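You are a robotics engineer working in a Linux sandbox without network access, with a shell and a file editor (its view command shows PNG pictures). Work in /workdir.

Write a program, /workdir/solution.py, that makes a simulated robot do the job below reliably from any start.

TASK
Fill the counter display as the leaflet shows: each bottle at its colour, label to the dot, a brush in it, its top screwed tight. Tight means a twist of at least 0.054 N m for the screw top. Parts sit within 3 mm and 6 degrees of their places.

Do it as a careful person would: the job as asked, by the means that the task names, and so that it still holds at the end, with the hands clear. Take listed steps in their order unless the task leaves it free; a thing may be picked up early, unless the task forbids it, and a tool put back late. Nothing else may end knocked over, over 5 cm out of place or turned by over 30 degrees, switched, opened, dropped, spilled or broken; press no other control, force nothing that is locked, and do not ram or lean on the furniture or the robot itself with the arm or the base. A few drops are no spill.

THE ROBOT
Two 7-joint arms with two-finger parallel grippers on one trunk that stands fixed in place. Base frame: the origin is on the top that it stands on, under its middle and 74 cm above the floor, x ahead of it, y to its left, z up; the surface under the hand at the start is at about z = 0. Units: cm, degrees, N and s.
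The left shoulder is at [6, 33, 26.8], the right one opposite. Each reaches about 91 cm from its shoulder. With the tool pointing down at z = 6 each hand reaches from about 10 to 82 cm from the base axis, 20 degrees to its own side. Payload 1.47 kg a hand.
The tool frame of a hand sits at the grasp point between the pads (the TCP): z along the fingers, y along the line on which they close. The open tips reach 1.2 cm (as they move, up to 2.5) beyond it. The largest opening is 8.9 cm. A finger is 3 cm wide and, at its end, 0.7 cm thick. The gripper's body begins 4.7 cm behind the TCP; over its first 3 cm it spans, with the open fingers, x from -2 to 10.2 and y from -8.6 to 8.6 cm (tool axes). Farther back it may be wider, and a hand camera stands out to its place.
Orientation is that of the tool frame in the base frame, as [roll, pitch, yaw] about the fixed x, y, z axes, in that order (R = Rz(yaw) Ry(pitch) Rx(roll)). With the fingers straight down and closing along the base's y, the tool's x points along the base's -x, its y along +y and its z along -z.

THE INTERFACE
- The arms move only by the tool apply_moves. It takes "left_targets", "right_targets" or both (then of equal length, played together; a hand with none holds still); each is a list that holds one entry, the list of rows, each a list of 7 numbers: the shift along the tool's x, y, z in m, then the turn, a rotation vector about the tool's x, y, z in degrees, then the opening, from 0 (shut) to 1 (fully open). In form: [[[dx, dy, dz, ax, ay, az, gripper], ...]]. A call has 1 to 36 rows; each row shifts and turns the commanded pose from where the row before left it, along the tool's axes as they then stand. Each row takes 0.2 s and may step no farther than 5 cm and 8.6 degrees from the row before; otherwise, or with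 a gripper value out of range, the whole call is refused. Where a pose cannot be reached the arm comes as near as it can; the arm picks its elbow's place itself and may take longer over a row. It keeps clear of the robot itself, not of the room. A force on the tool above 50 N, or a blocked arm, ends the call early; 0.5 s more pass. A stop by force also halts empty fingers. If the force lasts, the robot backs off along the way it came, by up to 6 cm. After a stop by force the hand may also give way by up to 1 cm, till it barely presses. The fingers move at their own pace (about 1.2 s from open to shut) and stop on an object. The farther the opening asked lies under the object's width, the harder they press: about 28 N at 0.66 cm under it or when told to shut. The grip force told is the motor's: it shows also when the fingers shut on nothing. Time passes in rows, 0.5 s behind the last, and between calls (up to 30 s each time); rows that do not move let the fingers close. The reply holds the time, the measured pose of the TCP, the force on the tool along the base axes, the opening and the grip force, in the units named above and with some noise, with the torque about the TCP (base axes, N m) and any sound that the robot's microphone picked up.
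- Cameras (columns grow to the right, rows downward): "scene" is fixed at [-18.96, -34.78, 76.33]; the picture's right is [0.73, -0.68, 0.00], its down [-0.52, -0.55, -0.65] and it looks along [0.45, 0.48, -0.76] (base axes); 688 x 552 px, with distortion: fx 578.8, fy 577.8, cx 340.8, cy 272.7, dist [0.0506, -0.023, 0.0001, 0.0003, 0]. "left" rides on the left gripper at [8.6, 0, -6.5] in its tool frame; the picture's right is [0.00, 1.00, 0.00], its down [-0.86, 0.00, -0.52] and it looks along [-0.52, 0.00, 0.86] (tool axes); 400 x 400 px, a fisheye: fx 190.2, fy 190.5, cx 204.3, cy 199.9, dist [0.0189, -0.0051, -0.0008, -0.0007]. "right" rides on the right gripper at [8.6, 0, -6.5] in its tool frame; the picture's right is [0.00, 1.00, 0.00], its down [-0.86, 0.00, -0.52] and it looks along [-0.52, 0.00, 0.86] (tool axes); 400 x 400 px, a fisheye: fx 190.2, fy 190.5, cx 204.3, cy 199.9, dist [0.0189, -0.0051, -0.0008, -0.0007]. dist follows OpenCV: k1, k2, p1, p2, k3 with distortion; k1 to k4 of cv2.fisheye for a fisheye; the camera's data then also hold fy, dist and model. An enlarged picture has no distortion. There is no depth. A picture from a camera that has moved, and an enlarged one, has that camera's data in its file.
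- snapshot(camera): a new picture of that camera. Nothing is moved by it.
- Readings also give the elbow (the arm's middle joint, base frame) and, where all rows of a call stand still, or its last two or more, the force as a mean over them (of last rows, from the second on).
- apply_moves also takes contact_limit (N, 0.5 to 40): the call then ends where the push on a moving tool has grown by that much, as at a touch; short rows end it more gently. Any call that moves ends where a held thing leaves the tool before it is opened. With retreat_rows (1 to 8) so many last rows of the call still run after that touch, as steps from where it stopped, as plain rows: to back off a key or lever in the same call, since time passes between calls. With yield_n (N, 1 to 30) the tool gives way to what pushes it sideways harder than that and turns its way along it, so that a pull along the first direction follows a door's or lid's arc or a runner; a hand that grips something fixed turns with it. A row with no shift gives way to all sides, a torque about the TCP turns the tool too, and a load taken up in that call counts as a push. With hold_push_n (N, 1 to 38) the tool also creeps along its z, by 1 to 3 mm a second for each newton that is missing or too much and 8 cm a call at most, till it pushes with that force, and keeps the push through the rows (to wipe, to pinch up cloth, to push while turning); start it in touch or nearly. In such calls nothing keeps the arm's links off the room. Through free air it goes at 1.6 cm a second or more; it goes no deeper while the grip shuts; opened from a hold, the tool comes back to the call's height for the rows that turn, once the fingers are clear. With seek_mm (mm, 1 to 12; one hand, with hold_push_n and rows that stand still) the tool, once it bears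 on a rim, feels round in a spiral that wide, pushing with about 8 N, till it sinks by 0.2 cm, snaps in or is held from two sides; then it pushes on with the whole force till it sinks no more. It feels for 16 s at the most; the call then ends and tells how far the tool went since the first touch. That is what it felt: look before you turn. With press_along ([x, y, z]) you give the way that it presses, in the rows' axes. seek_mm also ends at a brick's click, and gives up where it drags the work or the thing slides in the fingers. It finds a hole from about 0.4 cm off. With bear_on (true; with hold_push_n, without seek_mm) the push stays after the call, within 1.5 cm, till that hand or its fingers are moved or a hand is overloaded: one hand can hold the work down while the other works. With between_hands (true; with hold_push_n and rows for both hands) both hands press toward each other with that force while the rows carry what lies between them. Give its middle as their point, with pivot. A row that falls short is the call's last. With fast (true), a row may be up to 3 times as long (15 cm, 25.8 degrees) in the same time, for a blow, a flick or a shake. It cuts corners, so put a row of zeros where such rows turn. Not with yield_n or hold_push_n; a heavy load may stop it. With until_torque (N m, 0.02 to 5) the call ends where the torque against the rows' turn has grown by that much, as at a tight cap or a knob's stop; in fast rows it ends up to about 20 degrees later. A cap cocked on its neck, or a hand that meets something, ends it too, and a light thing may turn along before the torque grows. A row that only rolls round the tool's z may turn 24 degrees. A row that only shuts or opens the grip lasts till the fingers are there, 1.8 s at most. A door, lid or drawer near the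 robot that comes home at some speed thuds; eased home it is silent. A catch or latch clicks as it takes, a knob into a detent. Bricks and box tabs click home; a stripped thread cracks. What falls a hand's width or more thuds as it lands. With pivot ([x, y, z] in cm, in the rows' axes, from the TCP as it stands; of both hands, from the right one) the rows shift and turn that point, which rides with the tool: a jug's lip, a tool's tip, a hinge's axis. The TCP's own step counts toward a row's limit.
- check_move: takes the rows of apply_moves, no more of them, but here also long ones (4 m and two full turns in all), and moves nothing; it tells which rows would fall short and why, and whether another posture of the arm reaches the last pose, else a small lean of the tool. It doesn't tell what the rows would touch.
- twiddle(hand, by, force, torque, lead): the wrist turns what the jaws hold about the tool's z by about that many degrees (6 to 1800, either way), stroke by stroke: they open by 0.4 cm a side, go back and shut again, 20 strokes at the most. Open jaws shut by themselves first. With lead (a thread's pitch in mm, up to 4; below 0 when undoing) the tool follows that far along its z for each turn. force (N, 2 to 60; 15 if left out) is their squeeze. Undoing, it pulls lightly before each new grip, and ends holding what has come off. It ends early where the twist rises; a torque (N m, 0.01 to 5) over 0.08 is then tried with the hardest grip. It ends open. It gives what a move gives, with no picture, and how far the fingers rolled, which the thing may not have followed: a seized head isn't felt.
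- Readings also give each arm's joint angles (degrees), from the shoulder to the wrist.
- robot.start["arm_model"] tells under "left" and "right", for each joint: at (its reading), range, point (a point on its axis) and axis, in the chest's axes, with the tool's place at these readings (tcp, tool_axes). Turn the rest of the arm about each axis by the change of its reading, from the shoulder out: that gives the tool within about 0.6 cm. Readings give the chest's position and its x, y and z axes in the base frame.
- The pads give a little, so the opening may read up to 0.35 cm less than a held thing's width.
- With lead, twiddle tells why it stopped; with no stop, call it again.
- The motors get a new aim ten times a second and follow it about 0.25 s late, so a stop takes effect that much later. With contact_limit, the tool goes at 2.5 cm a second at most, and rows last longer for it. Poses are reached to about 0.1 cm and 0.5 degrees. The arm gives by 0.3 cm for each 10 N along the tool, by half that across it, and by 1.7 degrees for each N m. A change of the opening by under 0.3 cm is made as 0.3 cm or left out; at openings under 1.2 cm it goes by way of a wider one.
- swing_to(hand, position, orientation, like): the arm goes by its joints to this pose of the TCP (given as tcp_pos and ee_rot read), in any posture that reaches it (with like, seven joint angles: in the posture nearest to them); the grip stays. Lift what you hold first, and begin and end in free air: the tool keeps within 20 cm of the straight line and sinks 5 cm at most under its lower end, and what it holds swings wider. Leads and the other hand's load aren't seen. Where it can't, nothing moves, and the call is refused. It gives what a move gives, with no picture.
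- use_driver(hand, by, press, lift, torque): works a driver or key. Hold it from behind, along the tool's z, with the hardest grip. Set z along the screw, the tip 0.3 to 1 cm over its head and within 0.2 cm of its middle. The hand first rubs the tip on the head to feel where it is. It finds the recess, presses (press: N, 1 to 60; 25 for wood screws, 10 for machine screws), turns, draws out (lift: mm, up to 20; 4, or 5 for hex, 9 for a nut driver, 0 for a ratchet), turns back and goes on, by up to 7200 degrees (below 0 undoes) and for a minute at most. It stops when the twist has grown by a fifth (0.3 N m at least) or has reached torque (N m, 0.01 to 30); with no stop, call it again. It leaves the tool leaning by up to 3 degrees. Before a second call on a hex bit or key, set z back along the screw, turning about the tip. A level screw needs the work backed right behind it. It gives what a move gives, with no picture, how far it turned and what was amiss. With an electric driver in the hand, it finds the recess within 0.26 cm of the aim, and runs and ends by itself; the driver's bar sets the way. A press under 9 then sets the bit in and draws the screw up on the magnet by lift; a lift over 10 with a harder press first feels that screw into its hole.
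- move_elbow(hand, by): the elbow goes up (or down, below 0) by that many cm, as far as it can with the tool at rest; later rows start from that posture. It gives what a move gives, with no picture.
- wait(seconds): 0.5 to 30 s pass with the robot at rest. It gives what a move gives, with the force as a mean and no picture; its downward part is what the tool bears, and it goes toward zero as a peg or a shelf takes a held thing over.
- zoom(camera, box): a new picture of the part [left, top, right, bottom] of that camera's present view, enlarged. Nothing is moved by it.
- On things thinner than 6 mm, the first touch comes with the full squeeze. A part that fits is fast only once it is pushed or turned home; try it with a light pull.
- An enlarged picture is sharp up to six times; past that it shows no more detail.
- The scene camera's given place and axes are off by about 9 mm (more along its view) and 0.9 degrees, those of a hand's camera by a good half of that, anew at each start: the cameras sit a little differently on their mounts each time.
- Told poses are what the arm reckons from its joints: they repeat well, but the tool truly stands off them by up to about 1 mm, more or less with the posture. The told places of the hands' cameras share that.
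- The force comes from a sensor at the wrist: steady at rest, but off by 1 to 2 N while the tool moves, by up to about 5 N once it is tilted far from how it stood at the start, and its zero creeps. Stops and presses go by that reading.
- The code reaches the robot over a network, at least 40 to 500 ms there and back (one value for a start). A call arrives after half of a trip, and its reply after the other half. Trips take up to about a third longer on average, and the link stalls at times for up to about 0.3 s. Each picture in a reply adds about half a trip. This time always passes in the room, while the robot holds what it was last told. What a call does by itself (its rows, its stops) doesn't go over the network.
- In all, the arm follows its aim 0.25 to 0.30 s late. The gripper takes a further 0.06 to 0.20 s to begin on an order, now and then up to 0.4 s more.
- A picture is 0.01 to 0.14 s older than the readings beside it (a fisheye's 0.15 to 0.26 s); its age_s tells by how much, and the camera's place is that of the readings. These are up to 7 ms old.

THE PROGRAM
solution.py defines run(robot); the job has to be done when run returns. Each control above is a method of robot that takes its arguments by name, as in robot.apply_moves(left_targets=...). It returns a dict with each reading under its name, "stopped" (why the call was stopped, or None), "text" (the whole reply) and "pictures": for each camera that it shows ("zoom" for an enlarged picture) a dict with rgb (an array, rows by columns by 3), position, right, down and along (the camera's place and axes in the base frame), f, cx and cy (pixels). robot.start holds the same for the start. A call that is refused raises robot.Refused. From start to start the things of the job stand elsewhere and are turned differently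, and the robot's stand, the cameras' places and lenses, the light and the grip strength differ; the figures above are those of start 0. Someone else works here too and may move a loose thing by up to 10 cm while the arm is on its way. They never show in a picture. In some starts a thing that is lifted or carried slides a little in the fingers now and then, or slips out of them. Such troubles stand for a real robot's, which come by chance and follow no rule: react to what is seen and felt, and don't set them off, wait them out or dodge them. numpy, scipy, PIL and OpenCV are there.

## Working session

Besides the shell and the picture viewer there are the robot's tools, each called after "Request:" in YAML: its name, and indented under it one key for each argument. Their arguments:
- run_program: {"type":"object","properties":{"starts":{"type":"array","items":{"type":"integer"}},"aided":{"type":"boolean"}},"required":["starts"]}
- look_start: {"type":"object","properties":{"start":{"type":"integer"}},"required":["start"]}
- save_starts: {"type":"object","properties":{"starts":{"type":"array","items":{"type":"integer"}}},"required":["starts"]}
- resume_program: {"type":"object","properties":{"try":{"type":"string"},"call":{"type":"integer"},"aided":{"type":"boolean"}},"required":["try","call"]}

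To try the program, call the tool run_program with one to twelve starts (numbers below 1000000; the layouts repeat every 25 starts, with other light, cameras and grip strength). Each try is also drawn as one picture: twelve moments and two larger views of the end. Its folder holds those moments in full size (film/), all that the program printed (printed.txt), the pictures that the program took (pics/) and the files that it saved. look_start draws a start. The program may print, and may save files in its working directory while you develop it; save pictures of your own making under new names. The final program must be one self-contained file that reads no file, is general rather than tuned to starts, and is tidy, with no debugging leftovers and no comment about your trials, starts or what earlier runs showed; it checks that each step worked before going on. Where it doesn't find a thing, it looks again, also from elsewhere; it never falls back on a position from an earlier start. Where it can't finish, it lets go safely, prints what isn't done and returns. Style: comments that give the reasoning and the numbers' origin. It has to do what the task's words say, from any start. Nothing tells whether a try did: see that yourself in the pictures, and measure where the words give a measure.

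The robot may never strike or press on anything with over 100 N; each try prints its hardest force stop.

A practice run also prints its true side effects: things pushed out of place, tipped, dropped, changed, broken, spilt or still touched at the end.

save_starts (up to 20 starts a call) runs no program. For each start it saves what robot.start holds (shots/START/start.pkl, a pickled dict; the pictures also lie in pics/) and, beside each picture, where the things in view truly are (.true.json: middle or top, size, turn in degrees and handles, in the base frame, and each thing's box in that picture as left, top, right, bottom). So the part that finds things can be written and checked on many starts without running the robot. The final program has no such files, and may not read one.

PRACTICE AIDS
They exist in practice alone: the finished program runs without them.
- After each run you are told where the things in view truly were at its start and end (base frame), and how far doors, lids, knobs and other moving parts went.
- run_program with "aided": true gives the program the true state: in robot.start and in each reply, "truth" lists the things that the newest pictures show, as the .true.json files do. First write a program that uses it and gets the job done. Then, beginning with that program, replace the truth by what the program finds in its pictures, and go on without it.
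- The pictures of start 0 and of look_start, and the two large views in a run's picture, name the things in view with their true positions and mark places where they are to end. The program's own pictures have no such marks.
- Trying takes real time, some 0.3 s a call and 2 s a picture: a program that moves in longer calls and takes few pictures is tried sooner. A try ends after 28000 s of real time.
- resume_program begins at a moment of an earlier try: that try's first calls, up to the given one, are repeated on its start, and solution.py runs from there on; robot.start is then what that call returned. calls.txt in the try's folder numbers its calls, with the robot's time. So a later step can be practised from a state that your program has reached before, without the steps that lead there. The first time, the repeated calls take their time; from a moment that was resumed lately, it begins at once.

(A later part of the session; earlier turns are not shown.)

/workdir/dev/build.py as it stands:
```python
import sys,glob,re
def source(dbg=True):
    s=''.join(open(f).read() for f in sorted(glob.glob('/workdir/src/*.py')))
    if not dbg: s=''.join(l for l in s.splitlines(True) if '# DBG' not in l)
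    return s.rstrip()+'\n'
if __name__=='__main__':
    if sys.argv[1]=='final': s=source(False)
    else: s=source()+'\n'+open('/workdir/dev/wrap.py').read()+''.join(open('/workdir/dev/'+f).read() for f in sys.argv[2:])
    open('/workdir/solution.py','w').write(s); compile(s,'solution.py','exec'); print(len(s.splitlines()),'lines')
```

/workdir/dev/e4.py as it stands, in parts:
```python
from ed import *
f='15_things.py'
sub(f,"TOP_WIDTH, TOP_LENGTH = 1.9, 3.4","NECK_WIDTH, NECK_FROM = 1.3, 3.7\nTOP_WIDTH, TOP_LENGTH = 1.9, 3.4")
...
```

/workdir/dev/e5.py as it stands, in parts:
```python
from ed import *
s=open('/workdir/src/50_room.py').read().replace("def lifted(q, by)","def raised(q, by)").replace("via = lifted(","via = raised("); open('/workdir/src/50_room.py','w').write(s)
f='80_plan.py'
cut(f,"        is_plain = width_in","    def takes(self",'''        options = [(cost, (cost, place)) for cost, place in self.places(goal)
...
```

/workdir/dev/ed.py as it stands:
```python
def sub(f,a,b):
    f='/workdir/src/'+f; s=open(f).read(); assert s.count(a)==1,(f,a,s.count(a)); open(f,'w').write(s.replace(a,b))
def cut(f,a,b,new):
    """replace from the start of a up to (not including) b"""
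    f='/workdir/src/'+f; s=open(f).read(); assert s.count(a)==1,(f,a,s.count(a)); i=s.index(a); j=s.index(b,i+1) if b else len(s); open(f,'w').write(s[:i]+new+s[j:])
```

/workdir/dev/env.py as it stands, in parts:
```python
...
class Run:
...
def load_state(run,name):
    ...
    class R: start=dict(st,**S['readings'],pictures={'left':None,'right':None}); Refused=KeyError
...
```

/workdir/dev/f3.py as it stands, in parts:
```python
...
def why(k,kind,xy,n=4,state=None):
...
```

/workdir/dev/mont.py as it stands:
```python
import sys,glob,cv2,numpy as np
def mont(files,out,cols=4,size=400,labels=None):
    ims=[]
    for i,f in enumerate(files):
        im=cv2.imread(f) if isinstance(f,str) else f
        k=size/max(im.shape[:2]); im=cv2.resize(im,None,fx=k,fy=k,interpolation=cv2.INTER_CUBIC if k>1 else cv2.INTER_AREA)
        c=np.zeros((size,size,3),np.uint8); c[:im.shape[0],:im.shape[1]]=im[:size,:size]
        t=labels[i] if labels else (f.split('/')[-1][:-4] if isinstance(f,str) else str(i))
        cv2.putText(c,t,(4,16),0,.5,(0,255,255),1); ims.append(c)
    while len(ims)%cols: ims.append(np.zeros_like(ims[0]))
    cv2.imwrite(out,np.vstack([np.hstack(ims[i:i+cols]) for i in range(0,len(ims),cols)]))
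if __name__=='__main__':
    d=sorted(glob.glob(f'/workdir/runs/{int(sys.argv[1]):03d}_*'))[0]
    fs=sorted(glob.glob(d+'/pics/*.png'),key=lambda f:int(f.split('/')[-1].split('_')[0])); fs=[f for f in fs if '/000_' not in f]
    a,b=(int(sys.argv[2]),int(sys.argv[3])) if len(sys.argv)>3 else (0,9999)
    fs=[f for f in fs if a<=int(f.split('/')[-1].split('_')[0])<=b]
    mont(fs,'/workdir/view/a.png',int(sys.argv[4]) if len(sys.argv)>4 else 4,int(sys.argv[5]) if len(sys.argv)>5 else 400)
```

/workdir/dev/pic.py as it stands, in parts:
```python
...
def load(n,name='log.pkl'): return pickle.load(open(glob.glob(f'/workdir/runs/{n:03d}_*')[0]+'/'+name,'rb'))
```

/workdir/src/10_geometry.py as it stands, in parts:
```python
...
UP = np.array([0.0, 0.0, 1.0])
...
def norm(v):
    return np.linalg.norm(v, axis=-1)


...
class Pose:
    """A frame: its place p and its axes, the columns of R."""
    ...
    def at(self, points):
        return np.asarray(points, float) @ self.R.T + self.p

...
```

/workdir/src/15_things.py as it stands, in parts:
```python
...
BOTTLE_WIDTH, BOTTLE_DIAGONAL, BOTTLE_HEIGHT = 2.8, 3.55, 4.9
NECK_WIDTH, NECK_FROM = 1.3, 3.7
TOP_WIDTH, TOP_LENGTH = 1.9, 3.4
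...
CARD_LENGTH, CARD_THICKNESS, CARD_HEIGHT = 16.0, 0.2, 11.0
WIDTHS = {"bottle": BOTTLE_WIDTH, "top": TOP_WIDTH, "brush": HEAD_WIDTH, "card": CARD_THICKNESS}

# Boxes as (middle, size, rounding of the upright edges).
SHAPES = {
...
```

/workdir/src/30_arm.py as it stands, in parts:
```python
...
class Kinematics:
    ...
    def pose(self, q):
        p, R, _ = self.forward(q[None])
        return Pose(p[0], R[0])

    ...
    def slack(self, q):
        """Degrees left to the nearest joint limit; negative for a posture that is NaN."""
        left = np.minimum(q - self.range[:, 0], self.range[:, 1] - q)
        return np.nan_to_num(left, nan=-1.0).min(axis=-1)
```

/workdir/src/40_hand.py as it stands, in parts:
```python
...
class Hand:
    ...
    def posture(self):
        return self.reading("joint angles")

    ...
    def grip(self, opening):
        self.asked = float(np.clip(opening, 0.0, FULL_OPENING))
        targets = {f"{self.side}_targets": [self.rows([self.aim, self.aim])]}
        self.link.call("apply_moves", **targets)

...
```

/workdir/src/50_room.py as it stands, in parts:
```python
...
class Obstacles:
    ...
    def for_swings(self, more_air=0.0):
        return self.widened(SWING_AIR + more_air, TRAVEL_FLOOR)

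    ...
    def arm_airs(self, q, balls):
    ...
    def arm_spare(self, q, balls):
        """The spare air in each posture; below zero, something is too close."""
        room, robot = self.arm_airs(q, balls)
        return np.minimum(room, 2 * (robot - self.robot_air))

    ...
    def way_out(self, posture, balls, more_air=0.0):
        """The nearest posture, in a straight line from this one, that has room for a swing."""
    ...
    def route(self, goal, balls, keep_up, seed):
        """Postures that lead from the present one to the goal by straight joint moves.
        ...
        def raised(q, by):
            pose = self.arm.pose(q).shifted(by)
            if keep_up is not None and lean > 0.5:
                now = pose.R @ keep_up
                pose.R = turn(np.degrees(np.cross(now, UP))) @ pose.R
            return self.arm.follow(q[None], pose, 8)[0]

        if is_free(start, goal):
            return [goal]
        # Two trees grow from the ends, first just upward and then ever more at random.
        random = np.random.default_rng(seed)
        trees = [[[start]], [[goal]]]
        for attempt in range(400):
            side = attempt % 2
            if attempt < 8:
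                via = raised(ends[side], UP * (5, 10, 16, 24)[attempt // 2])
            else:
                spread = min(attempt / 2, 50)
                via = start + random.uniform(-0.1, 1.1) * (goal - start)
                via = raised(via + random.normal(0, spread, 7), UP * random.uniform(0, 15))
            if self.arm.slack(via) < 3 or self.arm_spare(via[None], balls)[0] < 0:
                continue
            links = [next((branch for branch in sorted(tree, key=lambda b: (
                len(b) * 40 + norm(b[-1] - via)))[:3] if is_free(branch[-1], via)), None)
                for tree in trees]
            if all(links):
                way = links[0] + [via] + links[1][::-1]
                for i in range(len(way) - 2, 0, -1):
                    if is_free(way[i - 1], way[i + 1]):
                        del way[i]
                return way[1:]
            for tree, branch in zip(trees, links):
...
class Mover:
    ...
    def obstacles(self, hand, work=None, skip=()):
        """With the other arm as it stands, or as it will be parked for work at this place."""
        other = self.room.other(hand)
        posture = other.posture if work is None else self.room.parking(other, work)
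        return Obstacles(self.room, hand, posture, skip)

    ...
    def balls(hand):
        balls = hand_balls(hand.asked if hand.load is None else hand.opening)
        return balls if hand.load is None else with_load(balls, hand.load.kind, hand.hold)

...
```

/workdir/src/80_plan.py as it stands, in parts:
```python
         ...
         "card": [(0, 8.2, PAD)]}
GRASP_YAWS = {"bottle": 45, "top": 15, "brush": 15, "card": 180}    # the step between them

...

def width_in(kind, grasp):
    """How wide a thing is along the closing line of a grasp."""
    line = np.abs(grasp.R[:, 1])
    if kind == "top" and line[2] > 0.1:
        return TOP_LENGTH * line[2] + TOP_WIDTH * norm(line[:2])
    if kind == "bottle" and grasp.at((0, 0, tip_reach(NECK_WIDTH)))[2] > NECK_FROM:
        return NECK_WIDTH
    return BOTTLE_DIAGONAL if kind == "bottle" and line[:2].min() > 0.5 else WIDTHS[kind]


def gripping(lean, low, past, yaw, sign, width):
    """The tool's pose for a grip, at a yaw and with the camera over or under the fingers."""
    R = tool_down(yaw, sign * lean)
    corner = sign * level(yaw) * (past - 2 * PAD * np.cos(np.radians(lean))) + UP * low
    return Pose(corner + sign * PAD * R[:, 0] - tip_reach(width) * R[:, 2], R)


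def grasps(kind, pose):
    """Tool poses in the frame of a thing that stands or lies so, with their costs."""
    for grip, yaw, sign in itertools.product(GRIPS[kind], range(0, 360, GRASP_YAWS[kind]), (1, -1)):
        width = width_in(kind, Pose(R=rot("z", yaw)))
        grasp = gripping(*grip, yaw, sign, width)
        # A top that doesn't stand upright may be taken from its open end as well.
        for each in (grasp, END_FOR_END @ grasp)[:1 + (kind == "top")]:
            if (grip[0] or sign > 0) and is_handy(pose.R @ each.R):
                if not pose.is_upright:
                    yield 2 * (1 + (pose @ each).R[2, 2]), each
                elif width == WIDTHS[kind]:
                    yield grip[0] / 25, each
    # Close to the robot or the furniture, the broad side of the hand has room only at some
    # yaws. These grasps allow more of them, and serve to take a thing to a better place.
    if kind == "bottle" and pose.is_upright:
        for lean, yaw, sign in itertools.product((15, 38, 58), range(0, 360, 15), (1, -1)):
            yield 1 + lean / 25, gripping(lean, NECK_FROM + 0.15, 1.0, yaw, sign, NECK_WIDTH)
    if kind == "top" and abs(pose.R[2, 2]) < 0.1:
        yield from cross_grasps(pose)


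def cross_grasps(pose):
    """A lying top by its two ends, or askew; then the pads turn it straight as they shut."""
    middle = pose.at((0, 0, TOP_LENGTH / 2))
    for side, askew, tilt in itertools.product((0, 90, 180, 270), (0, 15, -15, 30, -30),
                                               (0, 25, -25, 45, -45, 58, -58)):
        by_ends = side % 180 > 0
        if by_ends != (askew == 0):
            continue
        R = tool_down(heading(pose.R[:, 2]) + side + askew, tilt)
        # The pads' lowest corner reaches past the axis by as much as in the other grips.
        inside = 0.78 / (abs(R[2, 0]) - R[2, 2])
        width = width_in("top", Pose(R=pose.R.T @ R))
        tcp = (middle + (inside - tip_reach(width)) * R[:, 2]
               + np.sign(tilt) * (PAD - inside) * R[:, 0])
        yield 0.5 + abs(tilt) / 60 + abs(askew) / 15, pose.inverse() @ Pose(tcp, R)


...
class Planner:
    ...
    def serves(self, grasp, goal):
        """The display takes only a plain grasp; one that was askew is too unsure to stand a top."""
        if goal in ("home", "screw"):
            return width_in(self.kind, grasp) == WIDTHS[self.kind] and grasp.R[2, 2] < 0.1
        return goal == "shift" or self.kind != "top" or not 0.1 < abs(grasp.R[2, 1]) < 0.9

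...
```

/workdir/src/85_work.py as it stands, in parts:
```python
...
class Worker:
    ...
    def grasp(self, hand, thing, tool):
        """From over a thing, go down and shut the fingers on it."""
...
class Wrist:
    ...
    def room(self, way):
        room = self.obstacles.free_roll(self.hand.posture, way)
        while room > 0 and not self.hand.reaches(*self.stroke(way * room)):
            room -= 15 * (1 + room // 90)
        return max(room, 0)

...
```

```bash
cd /workdir; awk '$1>=425 && $1<=500' runs/035_start130/trace.txt | cut -c1-200 | sed 's/  */ /g' | grep -v "every row" | head -50; ls runs/035_start130/state*; cd dev; cat > r1.py <<'EOF'
from env import *
job=load_state('/workdir/runs/035_start130','trouble_449'); room=job.room; h=room.hands[1]; o=job.mover.obstacles(h); b=job.mover.balls(h)
print(h.pose.p,h.posture,room.hands[0].posture,h.failed_postures,room.sides)
print(o.arm_airs(h.posture[None],b),o.for_swings().arm_spare(h.posture[None],b),o.way_out(h.posture,b),(h.pose@h.hold).R[:,2])
g=h.failed_postures[-1]; print(o.arm_airs(g[None],b),o.way_out(g,b))
EOF
python3 r1.py
```

```text
434 confirm bottle 0.77 [-0.14 0.1 0. ] 0.28 0.88
441 gripped bottle right 2.79 [ 0.01 -0.08 -0.01]
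443 PUT home 2.3 [ 9.47 13.78 1.2 ] [ 86. 8. -0. 126. 0. 46. -113.]
449 TROUBLE there is no free way for the right arm
449 PUT stand 2.3 [19. 3. 0.] [ 28. -8. 43. 145. 8. 41. -146.]
449 TROUBLE there is no free way for the right arm
449 PUT stand 2.3 [19. 3. 0.] [ 70. -6. 0. 145. 0. 41. -170.]
449 TROUBLE there is no free way for the right arm
449 PUT stand 2.3 [19. 3. 0.] [ 70. -6. -0. 145. -0. 41. 160.]
449 TROUBLE there is no free way for the right arm
449 PUT stand 2.3 [19. 3. 0.] [ 28. -8. 43. 145. 8. 41. 124.]
449 TROUBLE there is no free way for the right arm
449 PUT stand 2.3 [19. 3. 0.] [ 70. -6. -0. 145. -0. 41. 70.]
449 TROUBLE there is no free way for the right arm
449 PUT stand 2.3 [19. 3. 0.] [ 28. -8. 43. 144. 8. 41. 34.]
449 TROUBLE there is no free way for the right arm
449 PUT stand 2.3 [19. 3. 0.] [ 70. -6. -0. 145. -0. 41. 10.]
449 TROUBLE there is no free way for the right arm
449 PUT stand 2.3 [19. 3. 0.] [ 28. -8. 43. 144. 8. 41. -26.]
449 TROUBLE there is no free way for the right arm
449 PUT stand 2.3 [19. 3. 0.] [ 70. -6. -0. 145. -0. 41. -50.]
449 TROUBLE there is no free way for the right arm
449 PUT stand 2.3 [19. 3. 0.] [ 28. -8. 43. 144. 8. 41. -86.]
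449 TROUBLE there is no free way for the right arm
449 PUT stand 2.3 [28. 6. 0.] [ 105. 8. -45. 131. 8. 44. -125.]
495 set down bottle 0.01 [ 0.2 -0.2 1.1]
runs/035_start130/state_seen_260.pkl
runs/035_start130/state_trouble_449.pkl
[ -7.77 -12.58  11.51] [143.3 -39.6 -22.2 168.8 -18.4  50.2 -97.6] [ 91.  -24.8   0.6  54.4   2.5  35.7  -1.1] [array([  85.77,    7.89,   -0.  ,  125.94,    0.  ,   46.16, -113.38]), array([  27.73,   -7.74,   42.63,  144.52,    7.92,   41.46, -145.85]), array([  70.14,   -5.74,    0.  ,  144.63,    0.  ,   41.11, -169.86]), array([ 70.13,  -5.74,  -0.  , 144.62,  -0.  ,  41.11, 160.13]), array([ 27.69,  -7.74,  42.64, 144.52,   7.92,  41.46, 124.13]), array([ 70.12,  -5.71,  -0.  , 144.59,  -0.  ,  41.12,  70.12]), array([ 27.53,  -7.71,  42.81, 144.48,   7.92,  41.47,  34.13]), array([ 70.14,  -5.69,  -0.  , 144.58,  -0.  ,  41.12,  10.14]), array([ 27.53,  -7.71,  42.83, 144.48,   7.92,  41.47, -25.85]), array([ 70.15,  -5.7 ,  -0.  , 144.59,  -0.  ,  41.12, -49.85])] [-52.0, np.float64(76.0)]
(array([1.04]), array([5.43])) [1.04] [143.3 -39.6 -22.2 168.8 -18.4  50.2 -97.6] [-0. -0.  1.]
(array([5.9]), array([11.69])) [ 70.15  -5.7   -0.   144.59  -0.    41.12 -49.85]
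```

```bash
cd /workdir/dev; cat > r2.py <<'EOF'
from env import *
cases=[]
for d in sorted(glob.glob('/workdir/runs/02[89]_*')+glob.glob('/workdir/runs/035_*')):
    T=[int(l.split()[0]) for l in open(d+'/trace.txt') if 'TROUBLE there is no free way' in l]
    for f in sorted(glob.glob(d+'/state_trouble_*')):
        t=int(f.split('_')[-1][:-4])
        if any(abs(t-x)<=1 for x in T): cases.append((d,t))
n=0;ok=0;tt=0
for d,t in cases:
    job=load_state(d,'trouble_%d'%t); side=[l for l in open(d+'/trace.txt') if 'no free way' in l and abs(int(l.split()[0])-t)<=1][0].split()[-2]
    h=[h for h in job.room.hands if h.side==side][0]
    if not h.failed_postures: continue
    o=job.mover.obstacles(h); b=job.mover.balls(h)
    for g in h.failed_postures[-1:] if '130' not in d else h.failed_postures[:4]:
        out,entry=o.way_out(h.posture,b),o.way_out(g,b)
        if out is not None: job.link.readings[side+'_joint angles']=out
        ku=h.hold.R[:,2] if h.load is not None and h.load.kind=='bottle' else None; res=[]
        for seed in (0,1,2):
            t0=time.time(); w=o.for_swings().route(g if entry is None else entry,b,ku,seed); dt=time.time()-t0; res.append('%s/%.1fs'%(w and len(w),dt)); n+=1; ok+=w is not None; tt+=dt
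        print(d[-12:],t,side,h.load and h.load.kind,out is not None,entry is not None,'%.1f %.1f'%(o.for_swings().arm_spare(h.posture[None],b)[0],o.for_swings().arm_spare(g[None],b)[0]),*res)
print(ok,n,tt)
EOF
python3 r2.py
```

```text
028_start102 1064 right top True True 5.1 4.3 1/0.0s 1/0.0s 1/0.0s
028_start102 930 right top True True 6.0 4.3 1/0.0s 1/0.0s 1/0.0s
028_start107 1026 left None True True 4.8 0.1 None/1.2s None/1.2s None/1.5s
028_start107 634 left None True True 4.7 0.0 None/1.2s None/1.2s None/1.5s
028_start109 1540 right None True True 3.4 -4.0 None/1.2s 3/0.5s 6/1.1s
028_start109 1543 right None True True 3.3 -4.0 None/1.0s 5/0.7s None/1.1s
028_start111 833 right top True True 7.6 4.1 1/0.0s 1/0.0s 1/0.0s
029_start114 1615 left top True True 1.0 4.3 1/0.0s 1/0.0s 1/0.0s
029_start114 1617 left top True True 6.1 1.0 2/0.0s 2/0.0s 2/0.0s
029_start116 1205 right top True True 5.5 0.2 1/0.0s 1/0.0s 1/0.0s
029_start116 1637 left top True True 6.1 1.0 1/0.0s 1/0.0s 1/0.0s
029_start116 1679 left top True True 6.1 1.0 1/0.0s 1/0.0s 1/0.0s
029_start116 2108 right None True True 13.8 -3.3 1/0.0s 1/0.0s 1/0.0s
029_start117 1018 left top True True 6.1 3.9 1/0.0s 1/0.0s 1/0.0s
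029_start117 1179 left top True True 3.7 3.9 1/0.0s 1/0.0s 1/0.0s
029_start117 1184 left top True True 8.1 1.0 1/0.0s 1/0.0s 1/0.0s
029_start117 1188 left top True True 11.8 0.9 1/0.0s 1/0.0s 1/0.0s
029_start117 866 left top True True 5.9 3.9 1/0.0s 1/0.0s 1/0.0s
029_start120 1452 left top True True 0.9 4.3 1/0.0s 1/0.0s 1/0.0s
029_start120 1864 left top True True 5.9 1.0 1/0.0s 1/0.0s 1/0.0s
029_start121 1423 left top True True 1.0 4.3 1/0.0s 1/0.0s 1/0.0s
029_start121 1713 left top True True 1.0 4.3 1/0.0s 1/0.0s 1/0.0s
029_start122 1521 left top True True 2.8 4.3 1/0.0s 1/0.0s 1/0.0s
029_start123 417 right bottle True True 4.7 0.7 1/0.0s 1/0.0s 1/0.0s
029_start123 422 right bottle True True 8.4 0.7 1/0.0s 1/0.0s 1/0.0s
035_start130 449 right bottle True True 1.0 1.9 None/0.6s None/0.7s None/0.8s
035_start130 449 right bottle True True 1.0 0.7 None/0.7s None/0.7s None/0.8s
035_start130 449 right bottle True True 1.0 0.7 None/0.6s None/0.7s None/0.7s
035_start130 449 right bottle True True 1.0 0.7 None/0.8s None/0.8s None/0.7s
66 87 22.31465196609497
```

```bash
cd /workdir/dev; python3 - <<'EOF'
from ed import *
f='50_room.py'
cut(f,"        # Two trees grow from the ends","            if self.arm.slack(via) < 3",'''        # Two trees grow from the ends: first just upward, then by turns from a twig and toward
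        # a place between the ends, ever more at random.
        random = np.random.default_rng(seed)
        trees = [[[start]], [[goal]]]
        for attempt in range(1200):
            smaller = min(trees, key=len)
            if attempt < 8:
                via = raised(ends[attempt % 2], UP * (5, 10, 16, 24)[attempt // 2])
            elif attempt % 2 and attempt > 60:
                twig = smaller[random.integers(len(smaller))][-1]
                via = raised(twig + random.normal(0, 15, 7), random.normal(2 * UP, 3))
            else:
                spread = min(attempt / 2, 50)
                via = start + random.uniform(-0.1, 1.1) * (goal - start)
                via = raised(via + random.normal(0, spread, 7), UP * random.uniform(0, 15))
''')
sub(f,"len(b) * 40 + norm(b[-1] - via)","len(b) * 15 + norm(b[-1] - via)")
EOF
python3 r2.py | grep -v "1/0.0s 1/0.0s"
```

```text
028_start107 1026 left None True True 4.8 0.1 5/0.9s 3/2.2s 7/2.5s
028_start107 634 left None True True 4.7 0.0 8/3.2s 3/2.2s 7/1.9s
028_start109 1540 right None True True 3.4 -4.0 6/1.1s 8/1.1s 6/0.4s
028_start109 1543 right None True True 3.3 -4.0 6/0.8s 4/0.4s 3/0.5s
029_start114 1617 left top True True 6.1 1.0 2/0.0s 2/0.0s 2/0.0s
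035_start130 449 right bottle True True 1.0 1.9 5/0.2s 6/1.6s 3/0.7s
035_start130 449 right bottle True True 1.0 0.7 4/0.3s 3/0.6s None/3.0s
035_start130 449 right bottle True True 1.0 0.7 5/0.3s 4/0.4s None/2.8s
035_start130 449 right bottle True True 1.0 0.7 5/0.7s 4/0.4s 4/1.1s
85 87 29.730823755264282
```

```bash
cd /workdir/dev; python3 - <<'EOF'
from ed import *
f='80_plan.py'
sub(f,'''GRASP_YAWS = {''','''NECK_GRIPS = [(lean, NECK_FROM + 0.15, past) for lean, past in ((15, 2.3), (38, 2.5), (58, 1.7))]
GRASP_YAWS = {''')
sub(f,'''        for lean, yaw, sign in itertools.product((15, 38, 58), range(0, 360, 15), (1, -1)):
            yield 1 + lean / 25, gripping(lean, NECK_FROM + 0.15, 1.0, yaw, sign, NECK_WIDTH)
    if kind == "top" and abs(pose.R[2, 2]) < 0.1:
        yield from cross_grasps(pose)
''','''        for grip, yaw, sign in itertools.product(NECK_GRIPS, range(0, 360, 15), (1, -1)):
            yield 1 + grip[0] / 25, gripping(*grip, yaw, sign, NECK_WIDTH)
    if kind in LENGTHS and abs(pose.R[2, 2]) < 0.1:
        yield from cross_grasps(kind, pose)
''')
cut(f,"def width_in(kind, grasp):","    if kind == \"bottle\" and grasp.at",'''def width_in(kind, grasp):
    """How wide a thing is along the closing line of a grasp."""
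    line = np.abs(grasp.R[:, 1])
    if kind in LENGTHS and line[2] > 0.1:
        return LENGTHS[kind] * line[2] + WIDTHS[kind] * norm(line[:2])
''')
sub(f,'''def cross_grasps(pose):
    """A lying top by its two ends, or askew; then the pads turn it straight as they shut."""
    middle = pose.at((0, 0, TOP_LENGTH / 2))
''','''def cross_grasps(kind, pose):
    """A lying thing by its two ends, or askew; then the pads turn it straight as they shut."""
    middle = pose.at((0, 0, LENGTHS[kind] / 2))
''')
sub(f,'''width_in("top", Pose(R=pose.R.T @ R))''','''width_in(kind, Pose(R=pose.R.T @ R))''')
sub(f,'''        """The display takes only a plain grasp; one that was askew is too unsure to stand a top."""''','''        """The display takes only a plain grasp; an askew one is too unsure to stand a thing."""''')
sub(f,'''        return goal == "shift" or self.kind != "top" or not 0.1 < abs(grasp.R[2, 1]) < 0.9''','''        return goal == "shift" or not (self.kind in LENGTHS and 0.1 < abs(grasp.R[2, 1]) < 0.9)''')
sub('15_things.py','''"card": CARD_THICKNESS}
''','''"card": CARD_THICKNESS}
LENGTHS = {"bottle": BOTTLE_HEIGHT, "top": TOP_LENGTH}
''')
EOF
cat > f4.py <<'EOF'
from f3 import *
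why(7,'bottle',(5.2,-24)); why(13,'bottle',(12.8,40.9),2); 
why(13,'bottle',(23.8,-33.7),4,('/workdir/runs/035_start138','trouble_674'))
why(1,'bottle',(16.4,42.7),4,('/workdir/runs/035_start126','trouble_584'))
EOF
python3 f4.py
```

```text
L 7 bottle [  5.19 -24.03   1.85] yaw 19 axis [0. 0. 1.] near: [] display [15.85  8.09  0.  ] -88 furn 19.1
   ok 5.6 l w2.8 lean15 h109 hand 0.7/-0.1 arm 0.7/-0.1 [ -74.  -27.  166.  121.    0.   19. -156.]
   ok 6.1 r w1.3 lean58 h79 hand 0.1/-0.1 arm 0.1/-0.1 [  3.  27.  76. 154. -16.  81.  24.]
   ok 6.2 r w1.3 lean58 h79 hand 1.0/-0.1 arm 2.4/-0.1 [  16.   13.   66.  155.   -5.   78. -168.]
   ok 7.4 l w1.3 lean58 h79 hand 0.1/-0.1 arm 0.1/-0.1 [   9.   72.   71.  130. -159.   32.  -91.]
   no l w2.8 lean38 h109 hand 0.8/0.3 arm 1.6/0.3 [ 127.   35.  -41.  113. -132.   -6.  -17.]
   no r w2.8 lean38 h109 hand 0.8/0.3 arm 0.8/0.3 [ -18.   27.  114.  168.  -28.   68. -162.]
   no r w2.8 lean38 h109 hand 0.8/0.3 arm 1.6/0.3 [ -90.   14. -164.  169.   -0.   62.   -6.]
   no l w2.8 lean38 h109 hand 0.8/-0.0 arm 0.8/-0.0 [  57.   30.   36.  124. -109.   26.  115.]
L 13 bottle [12.85 40.88  1.85] yaw 80 axis [0. 0. 1.] near: [('bottle', array([21.2, 33.4])), ('bottle', array([14.5, 27.6])), ('bottle', array([15.7, 34.9]))] display [20.02 -0.91  0.  ] -84 furn 20.6
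   ok 6.4 l w2.8 lean15 h80 hand 1.6/0.9 arm 1.1/1.1 [  34.  -17.  -88.  160.  163.  -35. -137.]
   ok 6.4 l w2.8 lean38 h-9 hand 0.3/-0.3 arm 0.3/-0.3 [-79. -81.  94. 167.  55.  91. 107.]
   no l w1.3 lean38 h50 hand 1.9/-0.2 arm 0.5/-0.2 [ 59.  77. -96. 162.  50. 103. 127.]
   no l w1.3 lean38 h50 hand 2.7/-0.2 arm 0.5/-0.2 [-125. -111.   87.  158.   57.  130.  -71.]
L 13 bottle [ 23.81 -33.78   1.4 ] yaw -83 axis [-0.94  0.35  0.  ] near: [('rack', array([ 24.3, -24.7])), ('rest', array([ 35.9, -29.3]))] display [20.06 -0.94  0.  ] -84 furn 20.7
   ok 1.4 l w4.9 lean0 h158 hand 0.7/1.6 arm 0.7/1.6 [  46.  100.  111.   58. -110.  101.  -11.]
   ok 1.5 l w4.9 lean0 h158 hand 0.7/1.6 arm 0.7/1.6 [ 68.  59.  14.  62. -13.  61. 151.]
   ok 5.6 r w4.9 lean0 h158 hand 0.7/1.6 arm 0.7/1.6 [ 101.    5. -109.  159. -167.  -23.  -90.]
   ok 5.6 r w4.9 lean0 h158 hand 0.7/1.6 arm 0.7/1.6 [ 108.    4. -114.  159. -171.  -23.   96.]
   no r w4.9 lean58 h-110 hand 0.8/-0.0 arm 0.8/-0.0 [-153.   37.   73.  171.   -0.   46. -137.]
   no l w4.9 lean25 h69 hand -0.1/2.8 arm -0.1/2.8 [ 26.  72.  64.  87. -66.  42.  -7.]
   no r w4.9 lean25 h69 hand -0.1/2.8 arm -0.1/2.8 [ -98.  -28.  117.  149. -170.  -35.  -60.]
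   no r w4.9 lean45 h-110 hand -0.3/-0.0 arm -0.3/-0.0 [   4.  -78. -110.  174.  -62.   67.   93.]Traceback (most recent call last):
  File "/workdir/dev/f4.py", line 4, in <module>
    why(1,'bottle',(16.4,42.7),4,('/workdir/runs/035_start126','trouble_584'))
    ~~~^^^^^^^^^^^^^^^^^^^^^^^^^^^^^^^^^^^^^^^^^^^^^^^^^^^^^^^^^^^^^^^^^^^^^^^
  File "/workdir/dev/f3.py", line 4, in why
    job=load_state(L[k],'seen') if state is None else load_state(*state); room=job.room
                                                      ~~~~~~~~~~^^^^^^^^
  File "/workdir/dev/env.py", line 27, in load_state
    d=run.d if hasattr(run,'d') else run; S=pickle.load(open(sorted(glob.glob(f'{d}/state_{name}*.pkl'))[0],'rb')); st=pickle.load(open(d+'/log.pkl','rb'))['start']
                                                             ~~~~~~~~~~~~~~~~~~~~~~~~~~~~~~~~~~~~~~~~~~~^^^
IndexError: list index out of range
```

```bash
cd /workdir; ls; wc -l src/*.py; ls dev; nproc
```

```text
dev
pics
runs
shots
solution.py
src
src_bak1
src_bak2
src_bak3
src_bak4
src_bak5
start0
view
    38 src/00_head.py
   150 src/10_geometry.py
    70 src/15_things.py
   121 src/20_picture.py
   109 src/25_fitting.py
   158 src/30_arm.py
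   146 src/40_hand.py
   467 src/50_room.py
    74 src/60_display.py
    61 src/65_map.py
   175 src/66_close.py
   229 src/70_eyes.py
   270 src/80_plan.py
   338 src/85_work.py
   258 src/90_job.py
  2664 total
build.py
c1.py
c2.py
c3.py
c4.py
e1.py
e10.py
e11.py
e12.py
e13.py
e14.py
e15.py
e2.py
e3.py
e4.py
e5.py
e6.py
e7.py
e8.py
e9.py
ed.py
env.py
f2.py
f3.py
f4.py
feas.py
few.py
fix13_left.pkl
fix13_right.pkl
full.py
keep.pkl
kin0.py
mont.py
p1.py
p2.py
p3.py
p4.py
pic.py
pics.py
probes.pkl
r1.py
r2.py
s1.py
t1.py
t10.py
t11.py
t12.py
t13.py
t14.py
t15.py
t16.py
t17.py
t18.py
t19.py
t2.py
t20.py
t21.py
t3.py
t4.py
t5.py
t6.py
t7.py
t8.py
t9.py
tr.sh
troubles.sh
u1.py
u2.py
u3.py
u4.py
u5.py
u6.py
u7.py
u8.py
u9.py
v1.py
v2.py
v3.py
v4.py
v5.py
v6.py
v7.py
w1.py
w2.py
w3.py
w4.py
w5.py
w6.py
w7.py
w8.py
wrap.py
x1.py
x2.py
x3.py
x4.py
xlib.py
2
```

```bash
cd /workdir; cat src/00_head.py src/10_geometry.py src/15_things.py src/20_picture.py
```

```text
"""Fill the counter display: six bottles, their brushes, their tops, then the header card.

Units are cm, degrees, N and N m, in the base frame unless a name says otherwise.
"""

import contextlib
import copy
import heapq
import itertools
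from functools import cached_property

import cv2
import numpy as np
from scipy import ndimage
from scipy.optimize import least_squares, linear_sum_assignment
from scipy.spatial.transform import Rotation


class Trouble(Exception):
    """A step didn't go as planned; the job looks again and makes a new plan."""


class Refusal(Trouble):
    """The robot refused a call, and nothing has moved."""


class Missing(Trouble):
    """A thing isn't where it was; it is likely to be near a place."""

    def __init__(self, thing, near):
        super().__init__(f"a {thing.kind} isn't where it was")
        self.thing, self.near = thing, near


# A fit may break down on a picture that doesn't show what it should; that is a trouble too.
SETBACKS = (Trouble, ValueError, IndexError, cv2.error)


# ======================================================================================
# Geometry
# ======================================================================================

UP = np.array([0.0, 0.0, 1.0])


def vec(*numbers):
    return np.array(numbers, float)


def norm(v):
    return np.linalg.norm(v, axis=-1)


def unit(v):
    return v / np.maximum(norm(v), 1e-9)[..., None]


def wrap(degrees):
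    return (degrees + 180.0) % 360.0 - 180.0


def heading(v):
    return float(np.degrees(np.arctan2(v[1], v[0])))


def level(yaw):
    """The level unit vector with this heading."""
    return vec(np.cos(np.radians(yaw)), np.sin(np.radians(yaw)), 0.0)


def rot(axis, degrees):
    """The turn about the x, y or z axis; an array of angles gives an array of matrices."""
    a = np.radians(degrees)
    k = "xyz".index(axis)
    i, j = (k + 1) % 3, (k + 2) % 3
    R = np.zeros(np.shape(a) + (3, 3))
    R[..., k, k] = 1.0
    R[..., i, i] = R[..., j, j] = np.cos(a)
    R[..., j, i] = np.sin(a)
    R[..., i, j] = -np.sin(a)
    return R


def turn(rotvec):
    return Rotation.from_rotvec(rotvec, degrees=True).as_matrix()


def rotvec(R):
    return Rotation.from_matrix(R).as_rotvec(degrees=True)


def tool_down(yaw, tilt=0.0, roll=0.0):
    """Fingers down, the camera's side toward the heading yaw.

    A positive tilt leans the tool about its closing line so that the camera rises.
    """
    return rot("z", yaw) @ np.diag([1.0, -1.0, -1.0]) @ rot("y", tilt) @ rot("x", roll)


class Pose:
    """A frame: its place p and its axes, the columns of R."""

    def __init__(self, p=(0, 0, 0), R=None):
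        self.p = np.array(p, float)
        self.R = np.eye(3) if R is None else np.array(R, float)

    def __matmul__(self, other):
        return Pose(self.at(other.p), self.R @ other.R)

    def inverse(self):
        return Pose(-self.p @ self.R, self.R.T)

    def at(self, points):
        return np.asarray(points, float) @ self.R.T + self.p

    def local(self, points):
        return (np.asarray(points, float) - self.p) @ self.R

    def shifted(self, by):
        return Pose(self.p + by, self.R)

    def raised(self, by):
        return self.shifted(UP * by)

    def toward(self, other, share):
        return Pose(self.p + share * (other.p - self.p),
                    self.R @ turn(share * rotvec(self.R.T @ other.R)))

    def gap(self, other):
        """The distance and the angle to another pose."""
        return float(norm(other.p - self.p)), float(norm(rotvec(self.R.T @ other.R)))

    @property
    def yaw(self):
        return heading(self.R[:, 0])

    @property
    def is_upright(self):
        return self.R[2, 2] > 0.9

    @property
    def is_inverted(self):
        return self.R[2, 2] < -0.9


def upright(p, yaw=0.0):
    return Pose(p, rot("z", yaw))


def along_path(poses, step=2.5, angle=12.0):
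    """The poses with others filled in, so that no step is longer than given."""
    out = [poses[0]]
    for a, b in zip(poses, poses[1:]):
        distance, turned = a.gap(b)
        n = int(max(1, np.ceil(distance / step), np.ceil(turned / angle)))
        out += [a.toward(b, (i + 1) / n) for i in range(n)]
    return out


def grid(*axes):
    """All points with these x, y and z values, indexed in that order."""
    return np.stack(np.meshgrid(*axes, indexing="ij"), axis=-1).astype(float)


def box_corners(size):
    return grid(*[(-side / 2, side / 2) for side in size]).reshape(-1, 3)


class Solids:
    """Boxes as (pose, size, rounding); the rounding of their upright edges makes cylinders."""

    def __init__(self, boxes):
        self.axes = np.hstack([pose.R for pose, _, _ in boxes])
        self.offset = np.hstack([pose.p @ pose.R for pose, _, _ in boxes])
        self.half = np.array([size for _, size, _ in boxes], float) / 2
        self.rounding = np.array([rounding for _, _, rounding in boxes], float)

    def distance(self, points):
        """From each point to the nearest box; negative inside one."""
        local = points @ self.axes - self.offset
        d = np.abs(local.reshape(points.shape[:-1] + self.half.shape)) - self.half
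        dx, dy, dz = d[..., 0] + self.rounding, d[..., 1] + self.rounding, d[..., 2]
        side = (np.sqrt(np.maximum(dx, 0) ** 2 + np.maximum(dy, 0) ** 2)
                + np.minimum(np.maximum(dx, dy), 0) - self.rounding)
        return (np.sqrt(np.maximum(side, 0) ** 2 + np.maximum(dz, 0) ** 2)
                + np.minimum(np.maximum(side, dz), 0)).min(axis=-1)


# ======================================================================================
# The things of the job. Their sizes were measured in enlarged pictures.
# ======================================================================================

# Each thing's frame has its origin under its middle and z along its upright axis. A
# bottle's label and the card's print face -y. The display's origin lies under the middle
# of its row of dots, which runs along x; the pockets and the slot lie behind it, at +y.
DISPLAY_TOP = 2.2
DOT_RADIUS = 0.9
DOTS = vec(*[(5.0 * (k - 2.5), 0.0, DISPLAY_TOP) for k in range(6)])
POCKETS = DOTS + (0.0, 3.2, -1.0)   # the middles of their floors
SLOT = vec(0.0, 7.42, 0.8)
RACK_TOP = 5.0
RACK_HOLES = vec(*[(3.5 * i, 4.0 * j, 0.8) for i in (-1, 0, 1) for j in (-0.5, 0.5)])

BOTTLE_WIDTH, BOTTLE_DIAGONAL, BOTTLE_HEIGHT = 2.8, 3.55, 4.9
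NECK_WIDTH, NECK_FROM = 1.3, 3.7
TOP_WIDTH, TOP_LENGTH = 1.9, 3.4
HEAD_WIDTH, BRUSH_LENGTH = 1.2, 5.2
CARD_LENGTH, CARD_THICKNESS, CARD_HEIGHT = 16.0, 0.2, 11.0
WIDTHS = {"bottle": BOTTLE_WIDTH, "top": TOP_WIDTH, "brush": HEAD_WIDTH, "card": CARD_THICKNESS}
LENGTHS = {"bottle": BOTTLE_HEIGHT, "top": TOP_LENGTH}

# Boxes as (middle, size, rounding of the upright edges).
SHAPES = {
    "display": [((0, 3.3, 1.1), (32, 10, DISPLAY_TOP), 0)],
    "rack": [((0, 0, 2.5), (11.5, 8, RACK_TOP), 0)],
    "rest": [((0, 0, 0.9), (18, 5, 1.8), 0)],
    "card": [((0, 0, 5.5), (CARD_LENGTH, CARD_THICKNESS, CARD_HEIGHT), 0)],
    "bottle": [((0, 0, 1.85), (BOTTLE_WIDTH, BOTTLE_WIDTH, 3.7), 0.3),
               ((0, 0, 4.3), (1.4, 1.4, 1.2), 0.7)],
    "brush": [((0, 0, 4.7), (HEAD_WIDTH, HEAD_WIDTH, 1.0), 0.6),
              ((0, 0, 2.1), (0.4, 0.4, 4.2), 0.2)],
    "top": [((0, 0, 1.7), (TOP_WIDTH, TOP_WIDTH, TOP_LENGTH), 0.95)],
}

# Balls (x, y, z, radius) that cover a thing while it is carried.
LOAD_BALLS = {
    "card": [(x, 0, z, 1.0) for x in np.linspace(-7.3, 7.3, 7) for z in (0.8, 4, 7, 10.2)],
    "bottle": [(0, 0, 1.7, 2.3), (0, 0, 4.2, 0.9)],
    "brush": [(0, 0, z, 0.6) for z in (0.5, 2, 3.4, 4.7)],
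    "top": [(0, 0, 1.0, 1.3), (0, 0, 2.4, 1.3)],
}


class Thing:
    def __init__(self, kind, pose, base=None):
        self.kind, self.pose = kind, pose
        self.base = base        # the rack, rest or display in which it sits
        self.home = None        # the number of its pocket, once it is in the display
        self.colour = None
        self.is_tight = False
        self.troubles = 0
        self.has_stayed = False     # it seemed to be gone, but a better view found it in place
        # How plainly each side shows its label or open end (see MARKS); NaN till it is seen.
        self.marks = np.full({"bottle": 4, "top": 2}.get(kind, 1), np.nan)

    @property
    def is_oriented(self):
        return self.marks[0] >= 1 or not np.isnan(self.marks[1:]).any()

    def boxes(self):
        return [(self.pose @ Pose(middle), size, rounding)
                for middle, size, rounding in SHAPES[self.kind]]

    @property
    def middle(self):
        return self.pose.at(SHAPES[self.kind][0][0])


# ======================================================================================
# Pictures
# ======================================================================================

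# A hand camera's told place and axes (right, down, along) in the tool frame.
CAMERA_PLACE = vec(8.6, 0.0, -6.5)
CAMERA_AXES = rot("y", -31.13) @ rot("z", 90.0)

# The tints (see Picture.tint) of the green table and of grey under the room's light.
TABLE_TINT, GREY_TINT = vec(0.21, 0.06), vec(0.03, 0.15)


class Mount:
    """How a camera really sits on its hand: its place, and its turn from the told axes."""

    def __init__(self):
        self.place, self.twist = CAMERA_PLACE.copy(), np.zeros(3)


class Picture:
    """A hand camera's picture, whole (a fisheye) or enlarged (a pinhole)."""

    def __init__(self, data, tool, mount):
        self.rgb, self.tool, self.mount = data["rgb"], tool, mount
        self.focal = vec(data["f"], data.get("fy", data["f"]))
        self.middle = vec(data["cx"], data["cy"])
        self.fisheye = data["dist"] if data.get("model") == "fisheye" else None
        u, _, vt = np.linalg.svd(vec(data["right"], data["down"], data["along"]).T)
        self.told_axes = u @ vt

    @property
    def camera(self):
        """The camera's pose. The told axes have more digits than the tool's reading."""
        tool_axes = self.told_axes @ CAMERA_AXES.T
        return Pose(self.tool.p + tool_axes @ self.mount.place,
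                    self.told_axes @ turn(self.mount.twist))

    def pixels(self, v):
        """The pixels at which directions in the camera's frame appear."""
        if self.fisheye is None:
            return v[..., :2] / np.maximum(v[..., 2:], 1e-3) * self.focal + self.middle
        side = np.hypot(v[..., 0], v[..., 1]) + 1e-9
        angle = np.minimum(np.arctan2(side, v[..., 2]), 1.6)
        bent = angle * np.polyval([*self.fisheye[::-1], 1.0], angle * angle)
        return v[..., :2] * (bent / side)[..., None] * self.focal + self.middle

    def project(self, points):
        return self.pixels(self.camera.local(points))

    def inside(self, pixels, border=1):
        size = vec(*self.rgb.shape[1::-1])
        return np.all((pixels >= border) & (pixels <= size - 1 - border), axis=-1)

    def read(self, image, pixels):
        """Interpolated values of an image of this picture's size; zero outside it."""
        flat = pixels.reshape(-1, 2).astype(np.float32)
        padded = np.resize(flat, (len(flat) // 1024 + 1, 1024, 2))   # remap takes no long rows
        values = cv2.remap(image, padded, None, cv2.INTER_LINEAR)
        values = values.reshape((-1,) + image.shape[2:])[:len(flat)]
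        return values.reshape(pixels.shape[:-1] + image.shape[2:])

    def sample(self, image, points):
        return self.read(image, self.project(points))

    @cached_property
    def logs(self):
        """Logarithms of the colours: their differences don't change with the light."""
        return np.log(cv2.GaussianBlur(self.rgb.astype(np.float32), (0, 0), 0.8) + 10)

    @cached_property
    def tint(self):
        """Per pixel, how green and how warm it is."""
        red, green, blue = cv2.split(self.logs)
        return np.dstack([green - (red + blue) / 2, red - blue])

    @cached_property
    def table(self):
        """The table's tint and brightness here; each picture has a colour cast of its own."""
        tint, bright = self.tint[::3, ::3], self.logs[::3, ::3, 1]
        like = (norm((tint - TABLE_TINT) / (0.1, 0.4)) < 1) & (bright > 3.8)
        if like.mean() < 0.02:
            return TABLE_TINT, float(np.median(bright))
        return np.median(tint[like], axis=0), float(np.median(bright[like]))

    def unlike(self, tint):
        """0 on a ground of this tint, in light or shade, and 1 on other colours or grey."""
        off = norm((self.tint - tint) / (0.2, 0.5))
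        return np.clip((off - 0.2) / 0.6, 0, 1).astype(np.float32)

    @cached_property
    def tinted(self):
        return self.unlike(self.table[0])

    @cached_property
    def apart(self):
        """As tinted, for whole pictures: a small green thing shows mainly by being dark."""
        bright, weight = self.logs[..., 1], self.bare + 1e-3
        around = cv2.GaussianBlur(bright * weight, (0, 0), 8) / cv2.GaussianBlur(weight, (0, 0), 8)
        return np.maximum(self.tinted, np.clip((np.abs(around - bright) - 0.15) / 0.35, 0, 1))

    @cached_property
    def bare(self):
        """1 where the table's tint is seen for certain; dark pixels have no sure tint."""
        bare = (self.tinted < 0.4) & (self.logs[..., 1] > 3.5)
        return cv2.morphologyEx(np.uint8(bare), cv2.MORPH_OPEN, np.ones((3, 3))).astype(np.float32)

    @cached_property
    def wood(self):
        """1 well inside the warm tint of wood; the margin drops the leaflet's small prints."""
        green, warm = cv2.split(np.float32(self.tint - self.table[0] + TABLE_TINT))
        wood = (warm > 0.45) & (green < 0.17) & (self.logs[..., 1] > 3.6)
        wood = cv2.morphologyEx(np.uint8(wood), cv2.MORPH_OPEN, np.ones((11, 11)))
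        return cv2.erode(wood, np.ones((5, 5))).astype(np.float32)

    @cached_property
    def white(self):
        """The weakest colour, as a share of the brightest white in the picture."""
        weakest = cv2.GaussianBlur(self.rgb.min(axis=2).astype(np.float32), (0, 0), 0.7)
        return weakest / max(np.percentile(weakest, 99.5), 1.0)
```

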